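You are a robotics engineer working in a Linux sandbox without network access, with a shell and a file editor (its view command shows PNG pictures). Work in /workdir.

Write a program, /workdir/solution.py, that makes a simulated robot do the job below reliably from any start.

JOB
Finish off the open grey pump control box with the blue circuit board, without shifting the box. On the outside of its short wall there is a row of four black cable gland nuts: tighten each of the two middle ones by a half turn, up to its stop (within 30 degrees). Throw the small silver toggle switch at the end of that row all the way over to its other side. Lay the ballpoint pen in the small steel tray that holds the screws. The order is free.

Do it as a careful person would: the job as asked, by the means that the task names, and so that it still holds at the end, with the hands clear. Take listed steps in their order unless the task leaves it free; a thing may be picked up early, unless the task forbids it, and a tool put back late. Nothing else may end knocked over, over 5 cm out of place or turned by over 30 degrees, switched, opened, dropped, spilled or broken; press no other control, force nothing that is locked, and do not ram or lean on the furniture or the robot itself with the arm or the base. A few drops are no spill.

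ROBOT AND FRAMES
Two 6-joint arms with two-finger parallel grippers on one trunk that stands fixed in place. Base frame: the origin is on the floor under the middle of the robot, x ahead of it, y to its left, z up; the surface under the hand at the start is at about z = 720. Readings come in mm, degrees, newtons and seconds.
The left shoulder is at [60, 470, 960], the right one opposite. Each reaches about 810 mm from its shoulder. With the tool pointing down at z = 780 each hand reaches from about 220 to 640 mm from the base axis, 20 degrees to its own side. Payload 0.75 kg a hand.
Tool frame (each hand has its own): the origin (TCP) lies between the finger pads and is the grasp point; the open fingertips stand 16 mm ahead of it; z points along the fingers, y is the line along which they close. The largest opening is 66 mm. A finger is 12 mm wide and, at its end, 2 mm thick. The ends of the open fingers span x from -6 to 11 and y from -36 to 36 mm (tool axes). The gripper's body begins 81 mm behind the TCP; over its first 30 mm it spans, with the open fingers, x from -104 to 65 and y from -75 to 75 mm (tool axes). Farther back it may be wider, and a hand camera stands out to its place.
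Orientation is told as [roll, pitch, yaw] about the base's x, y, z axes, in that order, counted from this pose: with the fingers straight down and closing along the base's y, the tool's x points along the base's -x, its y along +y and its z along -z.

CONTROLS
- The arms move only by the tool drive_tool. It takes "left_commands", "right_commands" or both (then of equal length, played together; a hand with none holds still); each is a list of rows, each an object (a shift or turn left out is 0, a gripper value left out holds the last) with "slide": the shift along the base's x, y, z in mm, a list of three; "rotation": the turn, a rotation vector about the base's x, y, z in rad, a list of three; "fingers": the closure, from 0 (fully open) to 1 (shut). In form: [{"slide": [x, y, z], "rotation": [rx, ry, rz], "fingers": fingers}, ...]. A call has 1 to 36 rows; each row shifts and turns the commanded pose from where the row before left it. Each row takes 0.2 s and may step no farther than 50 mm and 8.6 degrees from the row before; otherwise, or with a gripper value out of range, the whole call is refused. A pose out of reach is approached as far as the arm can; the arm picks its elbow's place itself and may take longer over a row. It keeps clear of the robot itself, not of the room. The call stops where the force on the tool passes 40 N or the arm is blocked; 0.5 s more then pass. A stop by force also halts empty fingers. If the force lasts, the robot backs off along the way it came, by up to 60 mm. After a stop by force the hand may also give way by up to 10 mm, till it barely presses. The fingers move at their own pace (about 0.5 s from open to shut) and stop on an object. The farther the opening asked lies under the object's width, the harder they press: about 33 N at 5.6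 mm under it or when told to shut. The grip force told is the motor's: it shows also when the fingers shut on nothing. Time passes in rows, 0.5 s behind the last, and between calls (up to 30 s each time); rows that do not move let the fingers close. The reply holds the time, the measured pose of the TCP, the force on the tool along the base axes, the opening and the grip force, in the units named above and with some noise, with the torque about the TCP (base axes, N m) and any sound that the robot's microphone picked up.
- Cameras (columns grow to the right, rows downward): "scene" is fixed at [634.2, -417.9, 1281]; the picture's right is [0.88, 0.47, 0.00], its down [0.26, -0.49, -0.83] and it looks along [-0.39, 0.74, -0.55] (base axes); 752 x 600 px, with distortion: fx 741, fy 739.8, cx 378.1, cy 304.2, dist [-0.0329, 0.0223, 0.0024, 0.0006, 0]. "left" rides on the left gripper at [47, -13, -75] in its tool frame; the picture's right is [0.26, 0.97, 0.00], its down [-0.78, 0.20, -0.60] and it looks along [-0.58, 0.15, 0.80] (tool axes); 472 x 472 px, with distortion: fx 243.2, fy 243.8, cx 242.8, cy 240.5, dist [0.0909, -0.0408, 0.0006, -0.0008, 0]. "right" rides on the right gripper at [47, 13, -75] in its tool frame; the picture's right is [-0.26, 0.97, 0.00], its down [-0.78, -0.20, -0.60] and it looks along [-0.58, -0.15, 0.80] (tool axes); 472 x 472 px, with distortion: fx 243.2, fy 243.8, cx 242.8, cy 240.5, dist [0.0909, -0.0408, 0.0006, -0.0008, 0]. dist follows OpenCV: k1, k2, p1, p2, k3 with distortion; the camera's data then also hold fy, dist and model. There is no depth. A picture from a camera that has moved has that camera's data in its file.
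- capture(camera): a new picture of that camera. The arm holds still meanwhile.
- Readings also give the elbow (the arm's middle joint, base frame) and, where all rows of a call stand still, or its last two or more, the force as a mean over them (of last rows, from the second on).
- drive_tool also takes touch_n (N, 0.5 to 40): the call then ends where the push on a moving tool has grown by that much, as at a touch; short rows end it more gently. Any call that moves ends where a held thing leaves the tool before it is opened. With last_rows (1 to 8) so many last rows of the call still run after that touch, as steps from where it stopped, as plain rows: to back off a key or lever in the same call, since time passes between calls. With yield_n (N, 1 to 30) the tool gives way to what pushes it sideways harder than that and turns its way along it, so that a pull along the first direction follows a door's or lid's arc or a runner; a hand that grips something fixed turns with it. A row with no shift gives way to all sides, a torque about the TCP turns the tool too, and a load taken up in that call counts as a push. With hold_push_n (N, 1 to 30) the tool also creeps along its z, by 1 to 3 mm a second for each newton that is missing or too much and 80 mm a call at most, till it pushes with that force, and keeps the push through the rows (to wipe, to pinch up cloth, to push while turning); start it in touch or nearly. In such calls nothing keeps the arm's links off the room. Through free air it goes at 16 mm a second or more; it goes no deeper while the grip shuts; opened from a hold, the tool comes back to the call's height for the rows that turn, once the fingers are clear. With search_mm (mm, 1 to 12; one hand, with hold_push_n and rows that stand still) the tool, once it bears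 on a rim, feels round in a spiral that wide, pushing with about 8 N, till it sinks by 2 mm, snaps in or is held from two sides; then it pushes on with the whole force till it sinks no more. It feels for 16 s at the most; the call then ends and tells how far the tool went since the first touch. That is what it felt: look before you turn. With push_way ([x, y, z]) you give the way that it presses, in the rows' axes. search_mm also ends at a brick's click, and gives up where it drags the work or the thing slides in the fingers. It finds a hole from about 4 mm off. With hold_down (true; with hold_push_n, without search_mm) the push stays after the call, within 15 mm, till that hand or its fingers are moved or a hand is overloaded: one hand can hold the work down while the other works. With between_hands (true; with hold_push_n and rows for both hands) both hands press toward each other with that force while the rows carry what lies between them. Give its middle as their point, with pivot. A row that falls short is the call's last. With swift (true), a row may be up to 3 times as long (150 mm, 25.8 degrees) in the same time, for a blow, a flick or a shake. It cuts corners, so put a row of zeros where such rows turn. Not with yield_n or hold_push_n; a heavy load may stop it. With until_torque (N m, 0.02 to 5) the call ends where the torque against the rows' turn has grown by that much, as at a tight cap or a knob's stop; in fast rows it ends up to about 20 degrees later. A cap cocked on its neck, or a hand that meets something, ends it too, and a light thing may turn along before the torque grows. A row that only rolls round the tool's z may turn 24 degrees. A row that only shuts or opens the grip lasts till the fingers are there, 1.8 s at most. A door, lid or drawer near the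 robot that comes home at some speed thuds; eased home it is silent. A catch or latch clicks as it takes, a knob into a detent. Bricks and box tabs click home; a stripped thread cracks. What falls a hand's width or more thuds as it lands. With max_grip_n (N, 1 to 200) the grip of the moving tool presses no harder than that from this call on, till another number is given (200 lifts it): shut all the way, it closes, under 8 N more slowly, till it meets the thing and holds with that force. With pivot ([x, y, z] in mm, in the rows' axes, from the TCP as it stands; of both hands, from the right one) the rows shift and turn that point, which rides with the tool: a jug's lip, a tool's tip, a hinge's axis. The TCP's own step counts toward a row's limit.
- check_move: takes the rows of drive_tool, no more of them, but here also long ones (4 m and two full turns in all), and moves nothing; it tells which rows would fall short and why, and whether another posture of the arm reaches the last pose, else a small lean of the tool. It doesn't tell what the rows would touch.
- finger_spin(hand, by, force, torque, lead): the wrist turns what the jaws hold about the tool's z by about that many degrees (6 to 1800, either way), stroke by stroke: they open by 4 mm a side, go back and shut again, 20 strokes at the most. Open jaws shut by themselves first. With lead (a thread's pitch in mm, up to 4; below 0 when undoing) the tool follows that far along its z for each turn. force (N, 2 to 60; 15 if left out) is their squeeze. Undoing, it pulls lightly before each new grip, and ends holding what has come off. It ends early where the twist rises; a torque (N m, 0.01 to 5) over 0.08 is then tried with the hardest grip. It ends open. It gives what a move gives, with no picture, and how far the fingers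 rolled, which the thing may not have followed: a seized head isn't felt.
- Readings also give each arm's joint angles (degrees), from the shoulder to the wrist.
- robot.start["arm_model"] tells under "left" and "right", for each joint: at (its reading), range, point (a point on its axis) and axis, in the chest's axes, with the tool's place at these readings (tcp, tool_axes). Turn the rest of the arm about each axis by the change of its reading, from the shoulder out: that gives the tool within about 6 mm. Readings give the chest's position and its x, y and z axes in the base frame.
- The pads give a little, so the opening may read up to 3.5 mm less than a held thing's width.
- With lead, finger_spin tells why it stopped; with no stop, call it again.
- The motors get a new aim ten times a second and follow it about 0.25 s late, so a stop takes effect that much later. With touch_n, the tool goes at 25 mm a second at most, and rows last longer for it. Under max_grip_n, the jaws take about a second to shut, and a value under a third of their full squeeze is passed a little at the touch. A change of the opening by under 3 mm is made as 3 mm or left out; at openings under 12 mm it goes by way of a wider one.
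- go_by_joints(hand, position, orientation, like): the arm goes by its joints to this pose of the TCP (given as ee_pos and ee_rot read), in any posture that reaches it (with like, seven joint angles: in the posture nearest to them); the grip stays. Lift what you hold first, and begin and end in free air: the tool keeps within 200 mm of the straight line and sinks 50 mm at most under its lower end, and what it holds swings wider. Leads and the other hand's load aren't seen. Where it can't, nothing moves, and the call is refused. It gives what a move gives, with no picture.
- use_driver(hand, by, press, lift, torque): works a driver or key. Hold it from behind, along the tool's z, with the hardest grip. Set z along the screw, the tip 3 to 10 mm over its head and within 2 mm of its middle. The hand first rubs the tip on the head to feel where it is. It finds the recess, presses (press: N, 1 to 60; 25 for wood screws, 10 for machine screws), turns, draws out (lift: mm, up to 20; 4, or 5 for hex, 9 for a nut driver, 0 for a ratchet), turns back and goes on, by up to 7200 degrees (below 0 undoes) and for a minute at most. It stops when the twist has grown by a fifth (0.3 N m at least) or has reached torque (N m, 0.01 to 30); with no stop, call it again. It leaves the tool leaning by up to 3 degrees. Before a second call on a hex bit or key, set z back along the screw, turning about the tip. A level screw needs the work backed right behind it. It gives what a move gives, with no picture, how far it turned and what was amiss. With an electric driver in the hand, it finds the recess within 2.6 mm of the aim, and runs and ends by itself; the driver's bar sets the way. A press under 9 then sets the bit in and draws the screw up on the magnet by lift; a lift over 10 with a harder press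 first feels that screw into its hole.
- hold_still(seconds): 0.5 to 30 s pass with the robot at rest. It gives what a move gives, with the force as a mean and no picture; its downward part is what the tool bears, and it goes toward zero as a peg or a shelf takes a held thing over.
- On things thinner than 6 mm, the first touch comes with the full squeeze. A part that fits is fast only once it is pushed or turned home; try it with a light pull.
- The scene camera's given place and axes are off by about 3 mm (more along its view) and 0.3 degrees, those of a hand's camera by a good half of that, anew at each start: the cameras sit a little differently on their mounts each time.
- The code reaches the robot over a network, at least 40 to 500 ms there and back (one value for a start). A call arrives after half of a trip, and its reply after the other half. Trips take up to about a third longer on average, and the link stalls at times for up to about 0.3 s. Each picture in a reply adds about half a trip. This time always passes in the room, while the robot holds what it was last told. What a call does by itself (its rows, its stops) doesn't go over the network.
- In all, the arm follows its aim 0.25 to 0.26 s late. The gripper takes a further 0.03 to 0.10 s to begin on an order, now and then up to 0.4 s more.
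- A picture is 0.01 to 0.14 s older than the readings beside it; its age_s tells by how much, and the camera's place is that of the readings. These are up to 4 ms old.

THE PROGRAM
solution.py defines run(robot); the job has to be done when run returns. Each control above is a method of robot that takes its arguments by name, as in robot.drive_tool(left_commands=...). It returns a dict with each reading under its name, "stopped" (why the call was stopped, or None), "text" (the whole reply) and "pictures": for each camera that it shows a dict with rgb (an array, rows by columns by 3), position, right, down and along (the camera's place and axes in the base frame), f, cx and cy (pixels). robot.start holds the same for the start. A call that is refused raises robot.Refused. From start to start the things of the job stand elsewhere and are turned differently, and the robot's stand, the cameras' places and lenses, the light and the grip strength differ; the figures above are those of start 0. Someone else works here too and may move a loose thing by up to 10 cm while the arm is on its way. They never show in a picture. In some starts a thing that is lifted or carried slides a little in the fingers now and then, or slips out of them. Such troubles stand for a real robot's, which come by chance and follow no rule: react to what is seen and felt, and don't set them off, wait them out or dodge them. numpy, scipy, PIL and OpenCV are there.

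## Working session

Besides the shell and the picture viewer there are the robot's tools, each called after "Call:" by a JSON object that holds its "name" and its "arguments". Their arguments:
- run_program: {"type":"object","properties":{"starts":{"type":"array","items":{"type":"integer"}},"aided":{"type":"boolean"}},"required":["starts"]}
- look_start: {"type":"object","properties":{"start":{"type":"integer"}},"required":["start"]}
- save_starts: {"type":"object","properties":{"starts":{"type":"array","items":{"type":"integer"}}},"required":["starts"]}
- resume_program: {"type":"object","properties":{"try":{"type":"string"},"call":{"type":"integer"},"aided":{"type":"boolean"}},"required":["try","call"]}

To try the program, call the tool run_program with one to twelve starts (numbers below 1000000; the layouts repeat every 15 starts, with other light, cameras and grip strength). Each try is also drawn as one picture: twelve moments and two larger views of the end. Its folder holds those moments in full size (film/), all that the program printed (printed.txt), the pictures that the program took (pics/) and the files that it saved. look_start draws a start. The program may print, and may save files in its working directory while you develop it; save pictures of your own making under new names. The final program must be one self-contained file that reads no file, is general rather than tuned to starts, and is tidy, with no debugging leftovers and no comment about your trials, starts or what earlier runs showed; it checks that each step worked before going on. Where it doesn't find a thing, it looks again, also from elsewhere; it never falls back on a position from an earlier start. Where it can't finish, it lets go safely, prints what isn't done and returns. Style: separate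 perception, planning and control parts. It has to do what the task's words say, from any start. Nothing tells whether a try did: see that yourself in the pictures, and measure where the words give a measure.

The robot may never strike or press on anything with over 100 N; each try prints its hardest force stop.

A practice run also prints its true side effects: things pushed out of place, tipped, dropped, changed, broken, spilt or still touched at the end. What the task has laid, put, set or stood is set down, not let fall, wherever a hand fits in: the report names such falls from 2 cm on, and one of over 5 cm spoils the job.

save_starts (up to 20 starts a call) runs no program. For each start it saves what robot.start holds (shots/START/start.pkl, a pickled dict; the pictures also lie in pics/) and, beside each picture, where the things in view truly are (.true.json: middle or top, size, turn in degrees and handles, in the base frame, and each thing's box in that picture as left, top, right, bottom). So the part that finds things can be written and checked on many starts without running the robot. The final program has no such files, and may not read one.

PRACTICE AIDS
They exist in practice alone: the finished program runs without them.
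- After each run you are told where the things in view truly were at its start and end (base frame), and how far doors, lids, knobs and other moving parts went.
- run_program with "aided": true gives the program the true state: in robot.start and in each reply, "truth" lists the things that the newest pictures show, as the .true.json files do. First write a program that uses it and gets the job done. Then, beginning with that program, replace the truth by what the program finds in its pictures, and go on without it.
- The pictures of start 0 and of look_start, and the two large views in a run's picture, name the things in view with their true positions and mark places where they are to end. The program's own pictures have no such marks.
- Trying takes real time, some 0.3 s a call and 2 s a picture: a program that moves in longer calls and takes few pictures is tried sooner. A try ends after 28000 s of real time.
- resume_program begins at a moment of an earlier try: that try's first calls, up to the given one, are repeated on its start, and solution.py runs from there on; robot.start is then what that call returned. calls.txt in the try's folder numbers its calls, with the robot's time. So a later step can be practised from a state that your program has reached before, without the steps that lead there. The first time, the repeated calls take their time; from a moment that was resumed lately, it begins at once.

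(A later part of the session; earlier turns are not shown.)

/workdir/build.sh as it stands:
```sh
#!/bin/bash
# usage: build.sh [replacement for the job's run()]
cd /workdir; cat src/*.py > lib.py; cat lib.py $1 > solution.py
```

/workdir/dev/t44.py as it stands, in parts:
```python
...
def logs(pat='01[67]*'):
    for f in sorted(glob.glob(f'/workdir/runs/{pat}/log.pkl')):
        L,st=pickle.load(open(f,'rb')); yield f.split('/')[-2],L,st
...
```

```bash
cd /workdir; cat src/a_geometry.py src/f_planning.py
```

```text
"""Finish the pump control box: tighten two gland nuts, throw the toggle, put the pen away.

Parts of this file:
  geometry    poses, arm kinematics and the shapes of the hand and of the things
  perception  outlines fitted to pictures, and a filter that merges them
  planning    choice of hand, views and grips by reach and clearance
  control     moves that allow for joint friction, and moves guided by the hand camera
  job         the three steps, each with its checks

Lengths are in mm.  Angles are in degrees.  A pose is a 4 x 4 matrix.
"""
import copy
import functools
import itertools
from collections import namedtuple

import cv2
import numpy as np
from scipy.ndimage import gaussian_filter1d, map_coordinates, median_filter, uniform_filter1d
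from scipy.spatial.transform import Rotation


class StepFailed(Exception):
    """A step of the job cannot be finished."""


# ======================================================================================
# Geometry
# ======================================================================================

ORIGIN = np.zeros(3)
X_AXIS, Y_AXIS, Z_AXIS = np.eye(3)
HANDS = ("left", "right")
BENCH_Z = 720.0


def unit(v):
    v = np.asarray(v, float)
    return v / (np.linalg.norm(v, axis=-1, keepdims=True) + 1e-12)


def wrap(angle, period=360.0):
    return (angle + period / 2) % period - period / 2


def shift(vector):
    pose = np.eye(4)
    pose[:3, 3] = vector
    return pose


def turn(rotation_vector):
    pose = np.eye(4)
    pose[:3, :3] = cv2.Rodrigues(np.radians(rotation_vector, dtype=float))[0]
    return pose


def inverse(pose):
    result = np.eye(4)
    result[:3, :3] = pose[:3, :3].T
    result[:3, 3] = -pose[:3, 3] @ pose[:3, :3]
    return result


def apply(pose, points):
    return np.asarray(points, float) @ pose[:3, :3].T + pose[:3, 3]


def nudged(pose, step, centre):
    """The pose turned by step[3:] about centre, then shifted by step[:3]."""
    return shift(centre + step[:3]) @ turn(step[3:]) @ shift(-centre) @ pose


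def step_between(pose, other, centre):
    """The step with which nudged() takes pose to other."""
    motion = other @ inverse(pose)
    return np.r_[apply(motion, centre) - centre,
                 Rotation.from_matrix(motion[:3, :3]).as_rotvec(degrees=True)]


def poses_between(start, end, centre, count):
    """Even steps from one pose to another, with the point centre on a straight line."""
    step = step_between(start, end, centre)
    return [nudged(start, step * (k + 1) / count, centre) for k in range(count)]


class Kinematics:
    """A six-joint arm with a spherical wrist; its sizes come from the robot's arm model."""

    def __init__(self, start, hand):
        model = start["arm_model"][hand]
        chest = np.array(start["chest position"])
        at, points = np.delete(model["at"], 2), np.delete(model["point"], 2, 0) + chest
        self.limits = np.delete(model["range"], 2, 0)
        self.sense = np.sign(model["axis"][0][2])
        self.shoulder = points[1]
        self.upper = np.linalg.norm(points[2] - points[1])
        self.fore = np.linalg.norm(points[4] - points[2])
        self.hand = np.linalg.norm(model["tcp"] + chest - points[4])
        self.crank = np.degrees(np.arccos((points[2] - points[1])[2] / self.upper)) - at[1]

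    def _frames(self, q):
        links = (shift(self.shoulder) @ turn(Z_AXIS * self.sense * q[0]),
                 turn(Y_AXIS * (q[1] + self.crank)),
                 shift(Z_AXIS * self.upper) @ turn(Y_AXIS * (q[2] - self.crank)),
                 shift(Z_AXIS * self.fore) @ turn(Z_AXIS * self.sense * q[3]),
                 turn(Y_AXIS * q[4]),
                 turn(Z_AXIS * self.sense * q[5]) @ shift(Z_AXIS * self.hand))
        return np.array(list(itertools.accumulate(links, np.matmul)))

    def tool(self, q):
        return self._frames(q)[-1]

    def joints(self, tool):
        """Joint angles for a tool pose, elbow up; None beyond the arm's length."""
        wrist = tool[:3, 3] - tool[:3, 2] * self.hand - self.shoulder
        cosine = (wrist @ wrist - self.upper ** 2 - self.fore ** 2) / (2 * self.upper * self.fore)
        if abs(cosine) >= 1:
            return None
        bend, heading = np.arccos(cosine), np.arctan2(wrist[1], wrist[0])
        lean = (np.arctan2(np.hypot(*wrist[:2]), wrist[2])
                - np.arctan2(self.fore * np.sin(bend), self.upper + self.fore * cosine))
        forearm = turn(Z_AXIS * np.degrees(heading)) @ turn(Y_AXIS * np.degrees(lean + bend))
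        m = forearm[:3, :3].T @ tool[:3, :3]
        q = np.degrees([self.sense * heading, lean, bend,
                        self.sense * np.arctan2(m[1, 2], m[0, 2]),
                        np.arccos(np.clip(m[2, 2], -1, 1)),
                        self.sense * np.arctan2(m[2, 1], -m[2, 0])])
        return q + [0, -self.crank, self.crank, 0, 0, 0]

    def jacobian(self, q, point=np.zeros(3)):
        """Shift of a point of the tool, and turn of the tool, per degree of each joint."""
        frames = self._frames(q)
        axes = frames[range(6), :3, [2, 1, 1, 2, 1, 2]]
        axes[[0, 3, 5]] *= self.sense
        return np.c_[np.radians(np.cross(axes, apply(frames[-1], point) - frames[:, :3, 3])), axes].T

    def range_left(self, q):
        return min(np.min(q - self.limits[:, 0]), np.min(self.limits[:, 1] - q))

    def freedom(self, q):
        """Degrees left to a joint's limit, a straight wrist, or an elbow so straight that friction reads as force."""
        return min(self.range_left(q), q[4] - 8, q[2] - self.crank - 24)


# The hand, in the tool frame.  A finger is a wedge that widens from its tip backwards.
FULL_OPENING = 66.0
TIPS = np.array([3.4, 0.0, 16.15])
HAND_BLOCKS = (((-28, 28), (-75, 75), (-103, -81)),     # finger rail
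               ((-108, -35), (-22, 22), (-135, -95)),   # bracket
               ((30, 65), (-28, 28), (-100, -72)),      # camera
               ((-40, 40), (-40, 40), (-240, -105)))    # wrist
PLATFORM = ((-400, 175), (-650, 650), (775, 835))       # the robot's top plate, in the base frame


def finger_section(side, opening, back):
    """The four corners of a finger's cross-section, so far back from its tip."""
    return np.array([[x, side * (opening / 2 + y), TIPS[2] - back]
                     for x in (-1.46 - 0.356 * back, 8.23 + 0.206 * back)
                     for y in (0.097 * back, 2.83 + 0.413 * back)])


# The box.  Origin: on the gland wall, on the axis of the largest gland; x into the box, z up.
# stop_angle tells where a flat of the nut faces at its stop, clockwise from the top.
Gland = namedtuple("Gland", "name y flange_radius flats hex_end length nose_radius stop_angle")
GLANDS = (Gland("first gland nut", -30.9, 11.1, 17.2, 17.4, 23.7, 6.5, None),
          Gland("large middle gland nut", 0.0, 19.15, 31.0, 22.4, 32.1, 10.6, 21.0),
          Gland("small middle gland nut", 35.8, 15.0, 24.0, 19.5, 27.0, 8.7, 8.0),
          Gland("last gland nut", 60.6, 10.8, 16.6, 17.0, 22.4, 5.7, None))
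FLANGE_THICKNESS, HEX_START = 4.3, 8.4
GLAND_HEIGHT = 47.0
RIM_Z, RIM_X, RIM_Y, RIM_WIDTH = 31.4, (-1.85, 278.2), (-64.5, 114.5), 5.35
BOSS_RADIUS, BOSS_HOLE_RADIUS = 11.0, 2.3
TOGGLE_PIVOT = np.array([-10.5, 78.7, 11.0])
TOGGLE_LENGTH, TOGGLE_RADIUS, TOGGLE_THROW, TOGGLE_BUSH_RADIUS = 22.0, 2.7, 25.0, 9.0
UP, DOWN = 1, -1


def gland_slices(gland):
    """Discs that enclose a gland: from and to how far out of the wall, and how wide."""
    dome = np.linspace(gland.hex_end, gland.length, 4)
    radii = gland.nose_radius + (gland.flats / 2 - gland.nose_radius) * np.array([1.0, 0.9, 0.6])
    return [(0, FLANGE_THICKNESS, gland.flange_radius), (HEX_START, gland.hex_end, 0.577 * gland.flats),
            *zip(dome, dome[1:], radii)]


def toggle_lever(position):
    """The lever's pose when thrown UP or DOWN; it runs from the pivot along its z."""
    return shift(TOGGLE_PIVOT) @ turn(Y_AXIS * (position * TOGGLE_THROW - 90))


# The tray.  Origin: in the middle of its rim; y along its long sides, x towards the screws' heads.
TRAY_HALF_SIZE, TRAY_CORNER_RADIUS, TRAY_HEIGHT, TRAY_SHEET = np.array([45.0, 55.0]), 13.0, 16.0, 1.5
SCREW_ROWS = (-34.5, -11.5, 11.5, 34.5)
SCREW_SHANKS = ((-16, 11), (-42, 42), (-16, -8))
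SCREW_HEADS = ((11, 23), (-42, 42), (-16, -3))

# The pen.  Origin: in the middle of its axis; x from the point to the button.
PEN_RADIUS = 5.0
PEN_PROFILE = np.array([(-67, 0.9), (-54.4, 4.3), (-52.7, 4.6), (-21.3, 4.6), (15, 4.9), (59.5, 3.7),
                        (60, 2.1), (69, 2.1)])
PEN_HALF_LENGTH = 69.0
PEN_RING, PEN_SLEEVE = (-54.4, -52.7), (-52.7, -21.3)   # a bright ring, then black rubber

HEIGHTS = {"box": BENCH_Z + GLAND_HEIGHT, "tray": BENCH_Z + TRAY_HEIGHT, "pen": BENCH_Z + PEN_RADIUS}


def pen_rests():
    """The pen's poses in the tray, which is too short for it.

    One end lies on the floor beside the screws, and the other leans on the far rim.
    """
    for side, heading in itertools.product((-1, 1), (0, 180)):
        floor = np.array([-29.0, -45.0 * side, TRAY_SHEET + 2 - TRAY_HEIGHT])
        way = unit([-4.0, TRAY_HALF_SIZE[1] * side, PEN_RADIUS] - floor)
        yaw, rise = np.degrees([np.arctan2(way[1], way[0]), np.arcsin(way[2])])
        yield (shift(floor + PEN_HALF_LENGTH * way) @ turn(Z_AXIS * yaw) @ turn(Y_AXIS * -rise)
               @ turn(Z_AXIS * heading))


# ======================================================================================
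# Planning
# ======================================================================================

CLUTTER_HEIGHT = 16.0   # of the flat things on the bench, which the hand's body must pass over
JOINT_RESERVE, PLATE_RESERVE = 2.0, 14.0
SIDE_ROLL = {"left": 90, "right": -90}   # fingers one above the other, camera on the arm's own side
# Where the left hand looks over the bench from: x, y, heading and dip; the right hand mirrors it.
SURVEY = ((200, 140, 0, 90), (360, 140, 0, 88), (380, 140, 0, 66), (240, 260, 0, 90), (200, 60, -25, 90))

Strokes = namedtuple("Strokes", "merit gland attitude first last")
Push = namedtuple("Push", "merit start end")
View = namedtuple("View", "merit tool")


def attitude(heading, dip, roll):
    """A tool that points along heading and dips by dip; with roll 0 its camera is underneath."""
    return turn(Z_AXIS * heading) @ turn(Y_AXIS * (90 + dip)) @ turn(Z_AXIS * roll)


@functools.lru_cache(maxsize=None)
def hand_points(opening):
    """Points on the fingers and on the hand's body, in the tool frame."""
    corners = np.array([finger_section(side, opening, back)[[0, 1, 3, 2]]
                        for side in (-1, 1) for back in (*range(0, 30, 2), 35, 45, 55)])
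    fingers = np.linspace(corners, np.roll(corners, 1, axis=1), 4, endpoint=False).reshape(-1, 3)
    body = [point for block in HAND_BLOCKS
            for point in itertools.product(*(np.linspace(*span, 3) for span in block))]
    return fingers, np.array(body)


def _outside(excess):
    return (np.linalg.norm(np.maximum(excess, 0), axis=-1) + np.minimum(excess.max(-1), 0)).min()


def gap_to_block(points, block):
    low, high = np.transpose(block)
    return _outside(np.maximum(low - points, points - high))


def gap_to_rod(points, pose, discs):
    """Distance to discs (from, to, radius) on a pose's z axis."""
    local = apply(inverse(pose), points)
    along, radial = local[:, 2:], np.hypot(local[:, :1], local[:, 1:2])
    start, end, radius = np.transpose(discs)
    return _outside(np.stack([np.maximum(start - along, along - end), radial - radius], axis=-1))


def gap_to_lever(points, position):
    return gap_to_rod(points, toggle_lever(position), [(0, TOGGLE_LENGTH - 1, TOGGLE_RADIUS)])


def nut_grip(gland, upright, angle):
    """The tool, in the box's frame, on the flat that faces angle (clockwise from the top).

    Only the roll differs from the upright attitude, so the hand drives the nut like a
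    universal joint while the rest of the arm stands still.
    """
    pointing = upright[:3, 2]
    across = unit(np.cross(turn(X_AXIS * angle)[:3, 2], pointing))
    across *= np.sign(across @ upright[:3, 0])
    out = HEX_START + 1.6 + (gland.flats / 2 + 0.7) * np.hypot(*pointing[1:])
    pose = shift([-out, gland.y, 0])
    pose[:3, :3] = np.column_stack([across, np.cross(pointing, across), pointing])
    return pose @ shift(-TIPS)


def grip_angle(tool):
    """The angle of the flat that a tool, given in the box's frame, would lie on."""
    return np.degrees(np.arctan(tool[2, 0] / tool[1, 0]))


def nut_opening(gland):
    return 1.3 * gland.flats + 9


class Planner:
    """Chooses poses and routes that an arm reaches and that keep the hand off the things."""

    def __init__(self, estimate):
        self.estimate = estimate

    def freedom(self, hand, tool):
        """Degrees left to the arm's limits; none where the robot would hold it off its own plate."""
        kinematics, joints = self.estimate.kinematics[hand], self.estimate.joints(hand, tool)
        if joints is None or gap_to_block(apply(kinematics.tool(joints), hand_points(0)[1]), PLATFORM) < PLATE_RESERVE:
            return -np.inf
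        return kinematics.freedom(joints)

    def gap(self, points, touched=None):
        """The least distance of points from the robot's plate and from the box with its fittings."""
        gaps = [gap_to_block(points, PLATFORM)]
        if "box" in self.estimate.found:
            points = apply(inverse(self.estimate.pose("box")), points)
            gaps.append(gap_to_block(points, ((0, RIM_X[1]), RIM_Y, (-GLAND_HEIGHT, RIM_Z))))
            gaps.append(gap_to_rod(points, toggle_lever(0), [(TOGGLE_PIVOT[0], 0, TOGGLE_BUSH_RADIUS)]))
            gaps += [gap_to_rod(points, shift(Y_AXIS * gland.y) @ turn(Y_AXIS * -90), gland_slices(gland))
                     for gland in GLANDS if gland != touched]
            if touched != "toggle":
                gaps += [gap_to_lever(points, position) for position in (UP, DOWN)]
        return min(gaps)

    def clearance(self, tool, opening, touched=None):
        """The hand's least distance from everything but the thing it is meant to touch."""
        fingers, body = (apply(tool, points) for points in hand_points(round(opening)))
        return min(self.gap(np.vstack([fingers, body]), touched),
                   body[:, 2].min() - BENCH_Z - CLUTTER_HEIGHT,
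                   np.inf if touched == "bench" else fingers[:, 2].min() - BENCH_Z)

    def route(self, hand, start, tool, opening):
        """Postures between which the arm can swing safely, the last of them at the tool pose."""
        estimate = self.estimate
        here = estimate.tool(hand, start)
        room = min(40, *(0.8 * self.clearance(end, opening) - 1 for end in (here, tool)))
        for lifts in ((0, 0), (0, 50), (50, 0), (50, 50), (0, 110), (110, 0), (110, 110), (180, 180)):
            stations = [shift(Z_AXIS * lift) @ end for lift, end in zip(lifts, (here, tool)) if lift]
            if any(self.freedom(hand, station) < JOINT_RESERVE / 2 for station in stations + [tool]):
                continue
            postures = [estimate.joints(hand, station) for station in stations + [tool]]
            if all(self.clearance(estimate.tool(hand, joints), opening) >= room
                   for a, b in zip([start] + postures, postures) for joints in np.linspace(a, b, 25)):
                return postures
        raise StepFailed(f"the {hand} arm has no clear way")

    def wall_view(self, hand, point, distance, dip, aside):
        """A tool pose that points at a point of the gland wall, about so far from the arm's side."""
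        box, views, wanted = self.estimate.pose("box"), [], -aside * np.sign(SIDE_ROLL[hand])
        for flatter in (0, 6, -6, 12, 18):
            for heading in range(-60, 61, 5):
                aim = box @ shift(point) @ attitude(heading, dip - flatter, SIDE_ROLL[hand])
                tool = aim @ shift(-distance * Z_AXIS)
                freedom = self.freedom(hand, tool)
                if freedom > 2 * JOINT_RESERVE and self.clearance(tool, FULL_OPENING) > 12:
                    views.append(View(3 * min(freedom, 12) + 0.2 * freedom - abs(heading - wanted), tool))
            if views:
                return max(views, key=lambda view: view.merit).tool
        raise StepFailed(f"the {hand} hand gets no view of the gland wall")

    def bench_view(self, hand, point, distance, like=None):
        """A view of a point on the bench, from above or with the hand turned like a given pose."""
        way, views = point - self.estimate.kinematics[hand].shoulder, []
        if like is None:
            like = attitude(np.degrees(np.arctan2(way[1], way[0])), 90, 0)
        for lean in itertools.product(range(-40, 41, 10), range(-40, 41, 10), [0]):
            tool = shift(point) @ turn(lean) @ shift(-like[:3, 3]) @ like @ shift(-distance * Z_AXIS)
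            if self.freedom(hand, tool) > 2 * JOINT_RESERVE and self.clearance(tool, FULL_OPENING) > 15:
                views.append(View(-np.linalg.norm(lean) - 0.01 * np.linalg.norm(way), tool))
        return max(views, key=lambda view: view.merit, default=None)

    def strokes(self, hand, gland):
        """The attitude and range of roll in which the hand can turn a nut; None if there is none."""
        box, best = self.estimate.pose("box"), None

        def usable(upright, angle):
            tool = box @ nut_grip(gland, upright, angle)
            return (self.freedom(hand, tool) > JOINT_RESERVE
                    and min(self.clearance(tool, opening, gland)
                            for opening in (gland.flats + 2, nut_opening(gland))) > 2.5)

        for heading, dip in itertools.product(sorted(range(-36, 37, 2), key=abs), (28, 31)):
            slant = abs(heading) + 0.7 * (dip - 28)
            upright = attitude(heading, dip, SIDE_ROLL[hand])
            middle = 0.3 * heading
            if (best and best.merit >= 64 + 12 - slant) or not usable(upright, middle):
                continue
            ends = []
            for step in (-2, 2):
                angle = middle
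                while abs(angle + step) <= 42 and usable(upright, angle + step):
                    angle += step
                ends.append(angle)
            freedom = min(self.freedom(hand, box @ nut_grip(gland, upright, angle)) for angle in ends)
            merit = min(ends[1] - ends[0], 64) + 2 * min(freedom, 6) - slant
            if ends[1] - ends[0] >= 30 and (best is None or merit > best.merit):
                half = min(33, (ends[1] - ends[0]) / 2)
                middle = np.clip(heading / 2, ends[0] + half, ends[1] - half)
                best = Strokes(merit, gland, upright, middle - half, middle + half)
        return best

    def toggle_push(self, hand, position):
        """An upright stroke of the shut fingers that throws the lever out of its position."""
        box, best = self.estimate.pose("box"), None
        contact = apply(toggle_lever(position), Z_AXIS * (TOGGLE_LENGTH - 3))
        for heading, dip in itertools.product(sorted(range(-70, 71, 5), key=abs), (28, 36, 44)):
            slant = 0.5 * abs(heading) + 0.7 * (dip - 28)
            if best and best.merit >= 16 - slant:
                continue
            level = shift(contact) @ attitude(heading, dip, SIDE_ROLL[hand]) @ shift(5 * Z_AXIS - TIPS)
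            if self.freedom(hand, box @ level) < JOINT_RESERVE:
                continue
            path = [shift(Z_AXIS * position * height) @ level for height in np.arange(22, -22, -0.5)]
            fingers = [apply(tool, hand_points(0)[0]) for tool in path]
            first = next(k for k, points in enumerate(fingers) if gap_to_lever(points, position) < 6)
            last = next(k for k, points in enumerate(fingers) if gap_to_lever(points, -position) < 0)
            tools = [box @ tool for tool in path[first:last + 8:4]]
            freedom = min(self.freedom(hand, tool) for tool in tools)
            if freedom > JOINT_RESERVE and min(self.clearance(tool, 0, "toggle") for tool in tools) > 2.5:
                merit = 2 * min(freedom, 8) - slant
                if best is None or merit > best.merit:
                    best = Push(merit, path[first], path[last])
        return best
```

View /workdir/v/t84.png

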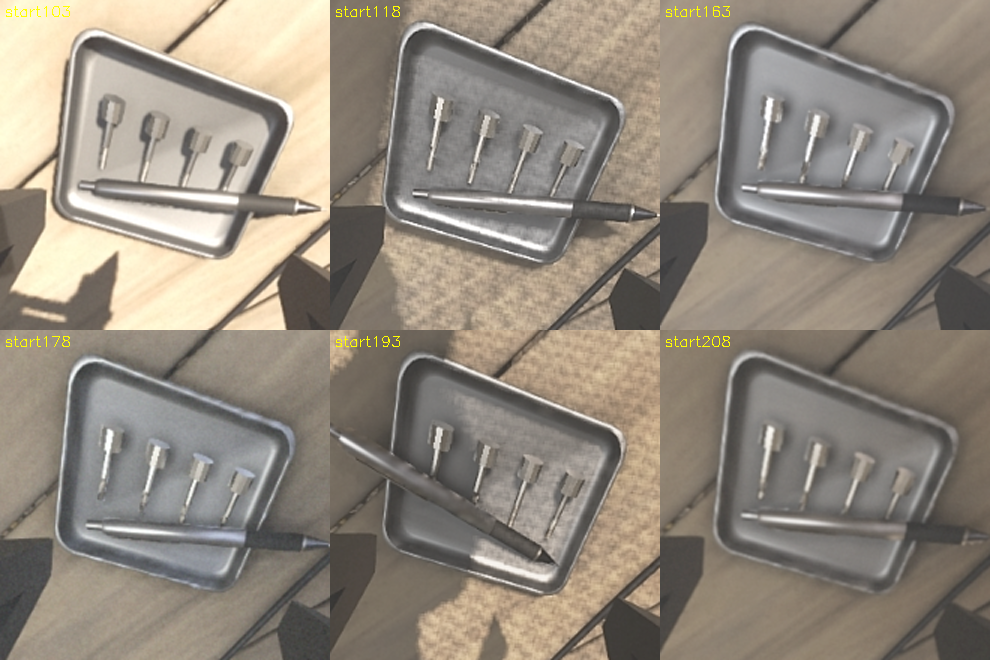

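```bash
cd /workdir/dev; python3 - <<'EOF'
from t44 import *
for name,L,st in logs('027_start178'):
    T=L[-1]['truth']
    for n in ('ballpoint pen','screw tray'): print(T[n])
    print([k for k in T if 'goal' in k])
EOF
cat t63.py; python3 t63.py 2>&1 | tail -30 | cut -c1-200
```

```text
{'name': 'ballpoint pen', 'centre': [391.0, 98.0, 737.0], 'size': [138.0, 12.0, 10.0], 'yaw': -130.0, 'tilt': 22, 'foot_top_z': [720.0, 753.0]}
{'name': 'screw tray', 'centre': [361.0, 92.0, 728.0], 'size': [90.0, 110.0, 16.0], 'yaw': 126.0, 'tilt': 0, 'foot_top_z': [720.0, 736.0]}
[]
from t44 import *
np.set_printoptions(precision=0)
def P(t): return shift(t['centre'])@turn(Z_AXIS*t['yaw'])
for name,L,st in logs(sys.argv[1]):
    ks=[i for i,l in enumerate(L) if '_lay' in l['tag'] and 'tray' in l['fits']]
    if not ks: continue
    k=ks[-1]; l=L[k]; T=l['truth']; rel=lambda T:(inverse(P(T['screw tray']))@P(T['ballpoint pen']))[:3,3]-[0,0,8]
    Mi=inverse(l['mounts'][l['p']['name']]); tool=l['fits']['tray']@Mi
    j=max(i for i in range(k) if '_pick' in L[i]['tag'] and 'pen' in L[i]['fits']); cam=L[j]['fits']['pen']
    print(name[1:],l['p']['name'][0],'tips',apply(tool,TIPS),'pen',rel(T),'final',rel(L[-1]['truth']),'cam/tray',l['fits']['tray'][:3,3],'cam/pen',cam[:3,3])
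Traceback (most recent call last):
  File "/workdir/dev/t63.py", line 4, in <module>
    for name,L,st in logs(sys.argv[1]):
                          ~~~~~~~~^^^
IndexError: list index out of range
```

```bash
cd /workdir/dev; python3 t63.py '02[567]*' | sed 's/  */ /g; s/\.//g' | cut -c1-150
```

```text
25_start100 l tips [-14 17 16] pen [-14 20 14] final [-13 18 -1] cam/tray [ -3 12 117] cam/pen [ 19 -17 118]
25_start101 r tips [-11 -21 14] pen [-11 -18 17] final [ -8 -18 -1] cam/tray [-30 33 98] cam/pen [-44 12 103]
25_start102 r tips [ -9 -24 16] pen [-10 -19 17] final [ -8 -19 0] cam/tray [-48 36 88] cam/pen [-61 12 97]
25_start104 r tips [-14 -21 19] pen [-14 -20 17] final [-16 -18 -1] cam/tray [ 34 8 103] cam/pen [ -4 14 112]
25_start105 l tips [-13 -18 12] pen [-12 -20 14] final [-13 -19 -1] cam/tray [-33 9 110] cam/pen [-27 -11 115]
25_start106 r tips [-12 -22 15] pen [-13 -19 16] final [-10 -22 0] cam/tray [-35 57 73] cam/pen [-77 12 84]
25_start107 l tips [-13 -20 14] pen [-12 -19 16] final [-14 -18 -1] cam/tray [-38 29 103] cam/pen [-46 -14 109]
25_start108 r tips [-15 13 17] pen [-15 11 17] final [-20 11 3] cam/tray [26 93 68] cam/pen [104 -14 56]
25_start109 r tips [-13 -23 16] pen [-13 -20 15] final [-13 -24 0] cam/tray [-2 52 81] cam/pen [-60 11 97]
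25_start110 r tips [-12 -21 17] pen [-10 -19 18] final [-10 -16 -1] cam/tray [-14 43 100] cam/pen [-45 14 108]
26_start111 l tips [-12 -27 19] pen [-13 -20 16] final [-13 -17 -1] cam/tray [-42 -40 117] cam/pen [ 24 -27 116]
26_start118 r tips [-13 -18 18] pen [-13 -21 18] final [-12 -23 1] cam/tray [ -8 -5 118] cam/pen [ -2 46 106]
26_start133 r tips [-14 -13 17] pen [-11 -23 18] final [-10 -25 0] cam/tray [-71 -15 104] cam/pen [ 6 50 109]
26_start148 r tips [-14 -14 19] pen [-11 -23 18] final [ -9 -26 1] cam/tray [-68 -16 105] cam/pen [ 6 48 105]
26_start73 r tips [-13 -14 19] pen [ -9 -23 19] final [-10 -25 0] cam/tray [-66 -17 107] cam/pen [ 6 46 108]
27_start103 r tips [-17 -5 20] pen [-11 -22 21] final [-11 -23 0] cam/tray [-68 -19 107] cam/pen [ 10 36 107]
27_start118 r tips [-13 -21 15] pen [-12 -23 15] final [-12 -27 1] cam/tray [ -9 -4 114] cam/pen [ -2 46 106]
27_start163 r tips [-14 -12 17] pen [-11 -23 19] final [-10 -25 0] cam/tray [-67 -17 107] cam/pen [ 6 49 110]
27_start178 r tips [-12 -20 17] pen [-13 -23 17] final [-13 -28 1] cam/tray [ -6 -4 116] cam/pen [ -3 44 106]
27_start193 r tips [-9 29 22] pen [-11 20 19] final [-11 18 -1] cam/tray [ 4 91 104] cam/pen [90 13 86]
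27_start208 r tips [-13 -19 18] pen [-11 -23 16] final [ -9 -26 0] cam/tray [-66 -20 104] cam/pen [ -4 46 106]
```

```bash
cd /workdir; ./build.sh ""; awk 'length>120{print FILENAME": "FNR": "length}' solution.py; python3 -m pyflakes solution.py 2>&1 | head; python3 - <<'EOF'
import ast,re,collections
src=open('/workdir/solution.py').read(); t=ast.parse(src)
names=set()
for n in ast.walk(t):
    if isinstance(n,(ast.FunctionDef,ast.ClassDef)): names.add(n.name)
    if isinstance(n,ast.Name) and isinstance(n.ctx,ast.Store): names.add(n.id)
    if isinstance(n,ast.arg): names.add(n.arg)
    if isinstance(n,ast.Attribute) and isinstance(n.ctx,ast.Store): names.add(n.attr)
c=collections.Counter(re.findall(r'[A-Za-z_]\w*',src))
print([n for n in names if c[n]<2])
L=src.split('\n')
for i,l in enumerate(L):
    if l.startswith('# ====') and not L[i-1].startswith('#'):
        k=0
        while L[i-1-k]=='': k+=1
        print(i,k,L[i+1])
EOF
./build.sh dev/hook.py
```

```text
python3.13: No module named pyflakes
[]
26 2 # Geometry
219 1 # Perception: outlines in pictures
428 1 # Perception: the fingers and the box
575 2 # Perception: things on the bench
757 1 # Perception: one estimate of the arms' errors and the things' places
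909 3 # Planning
1220 2 # Control
1482 2 # The job
```

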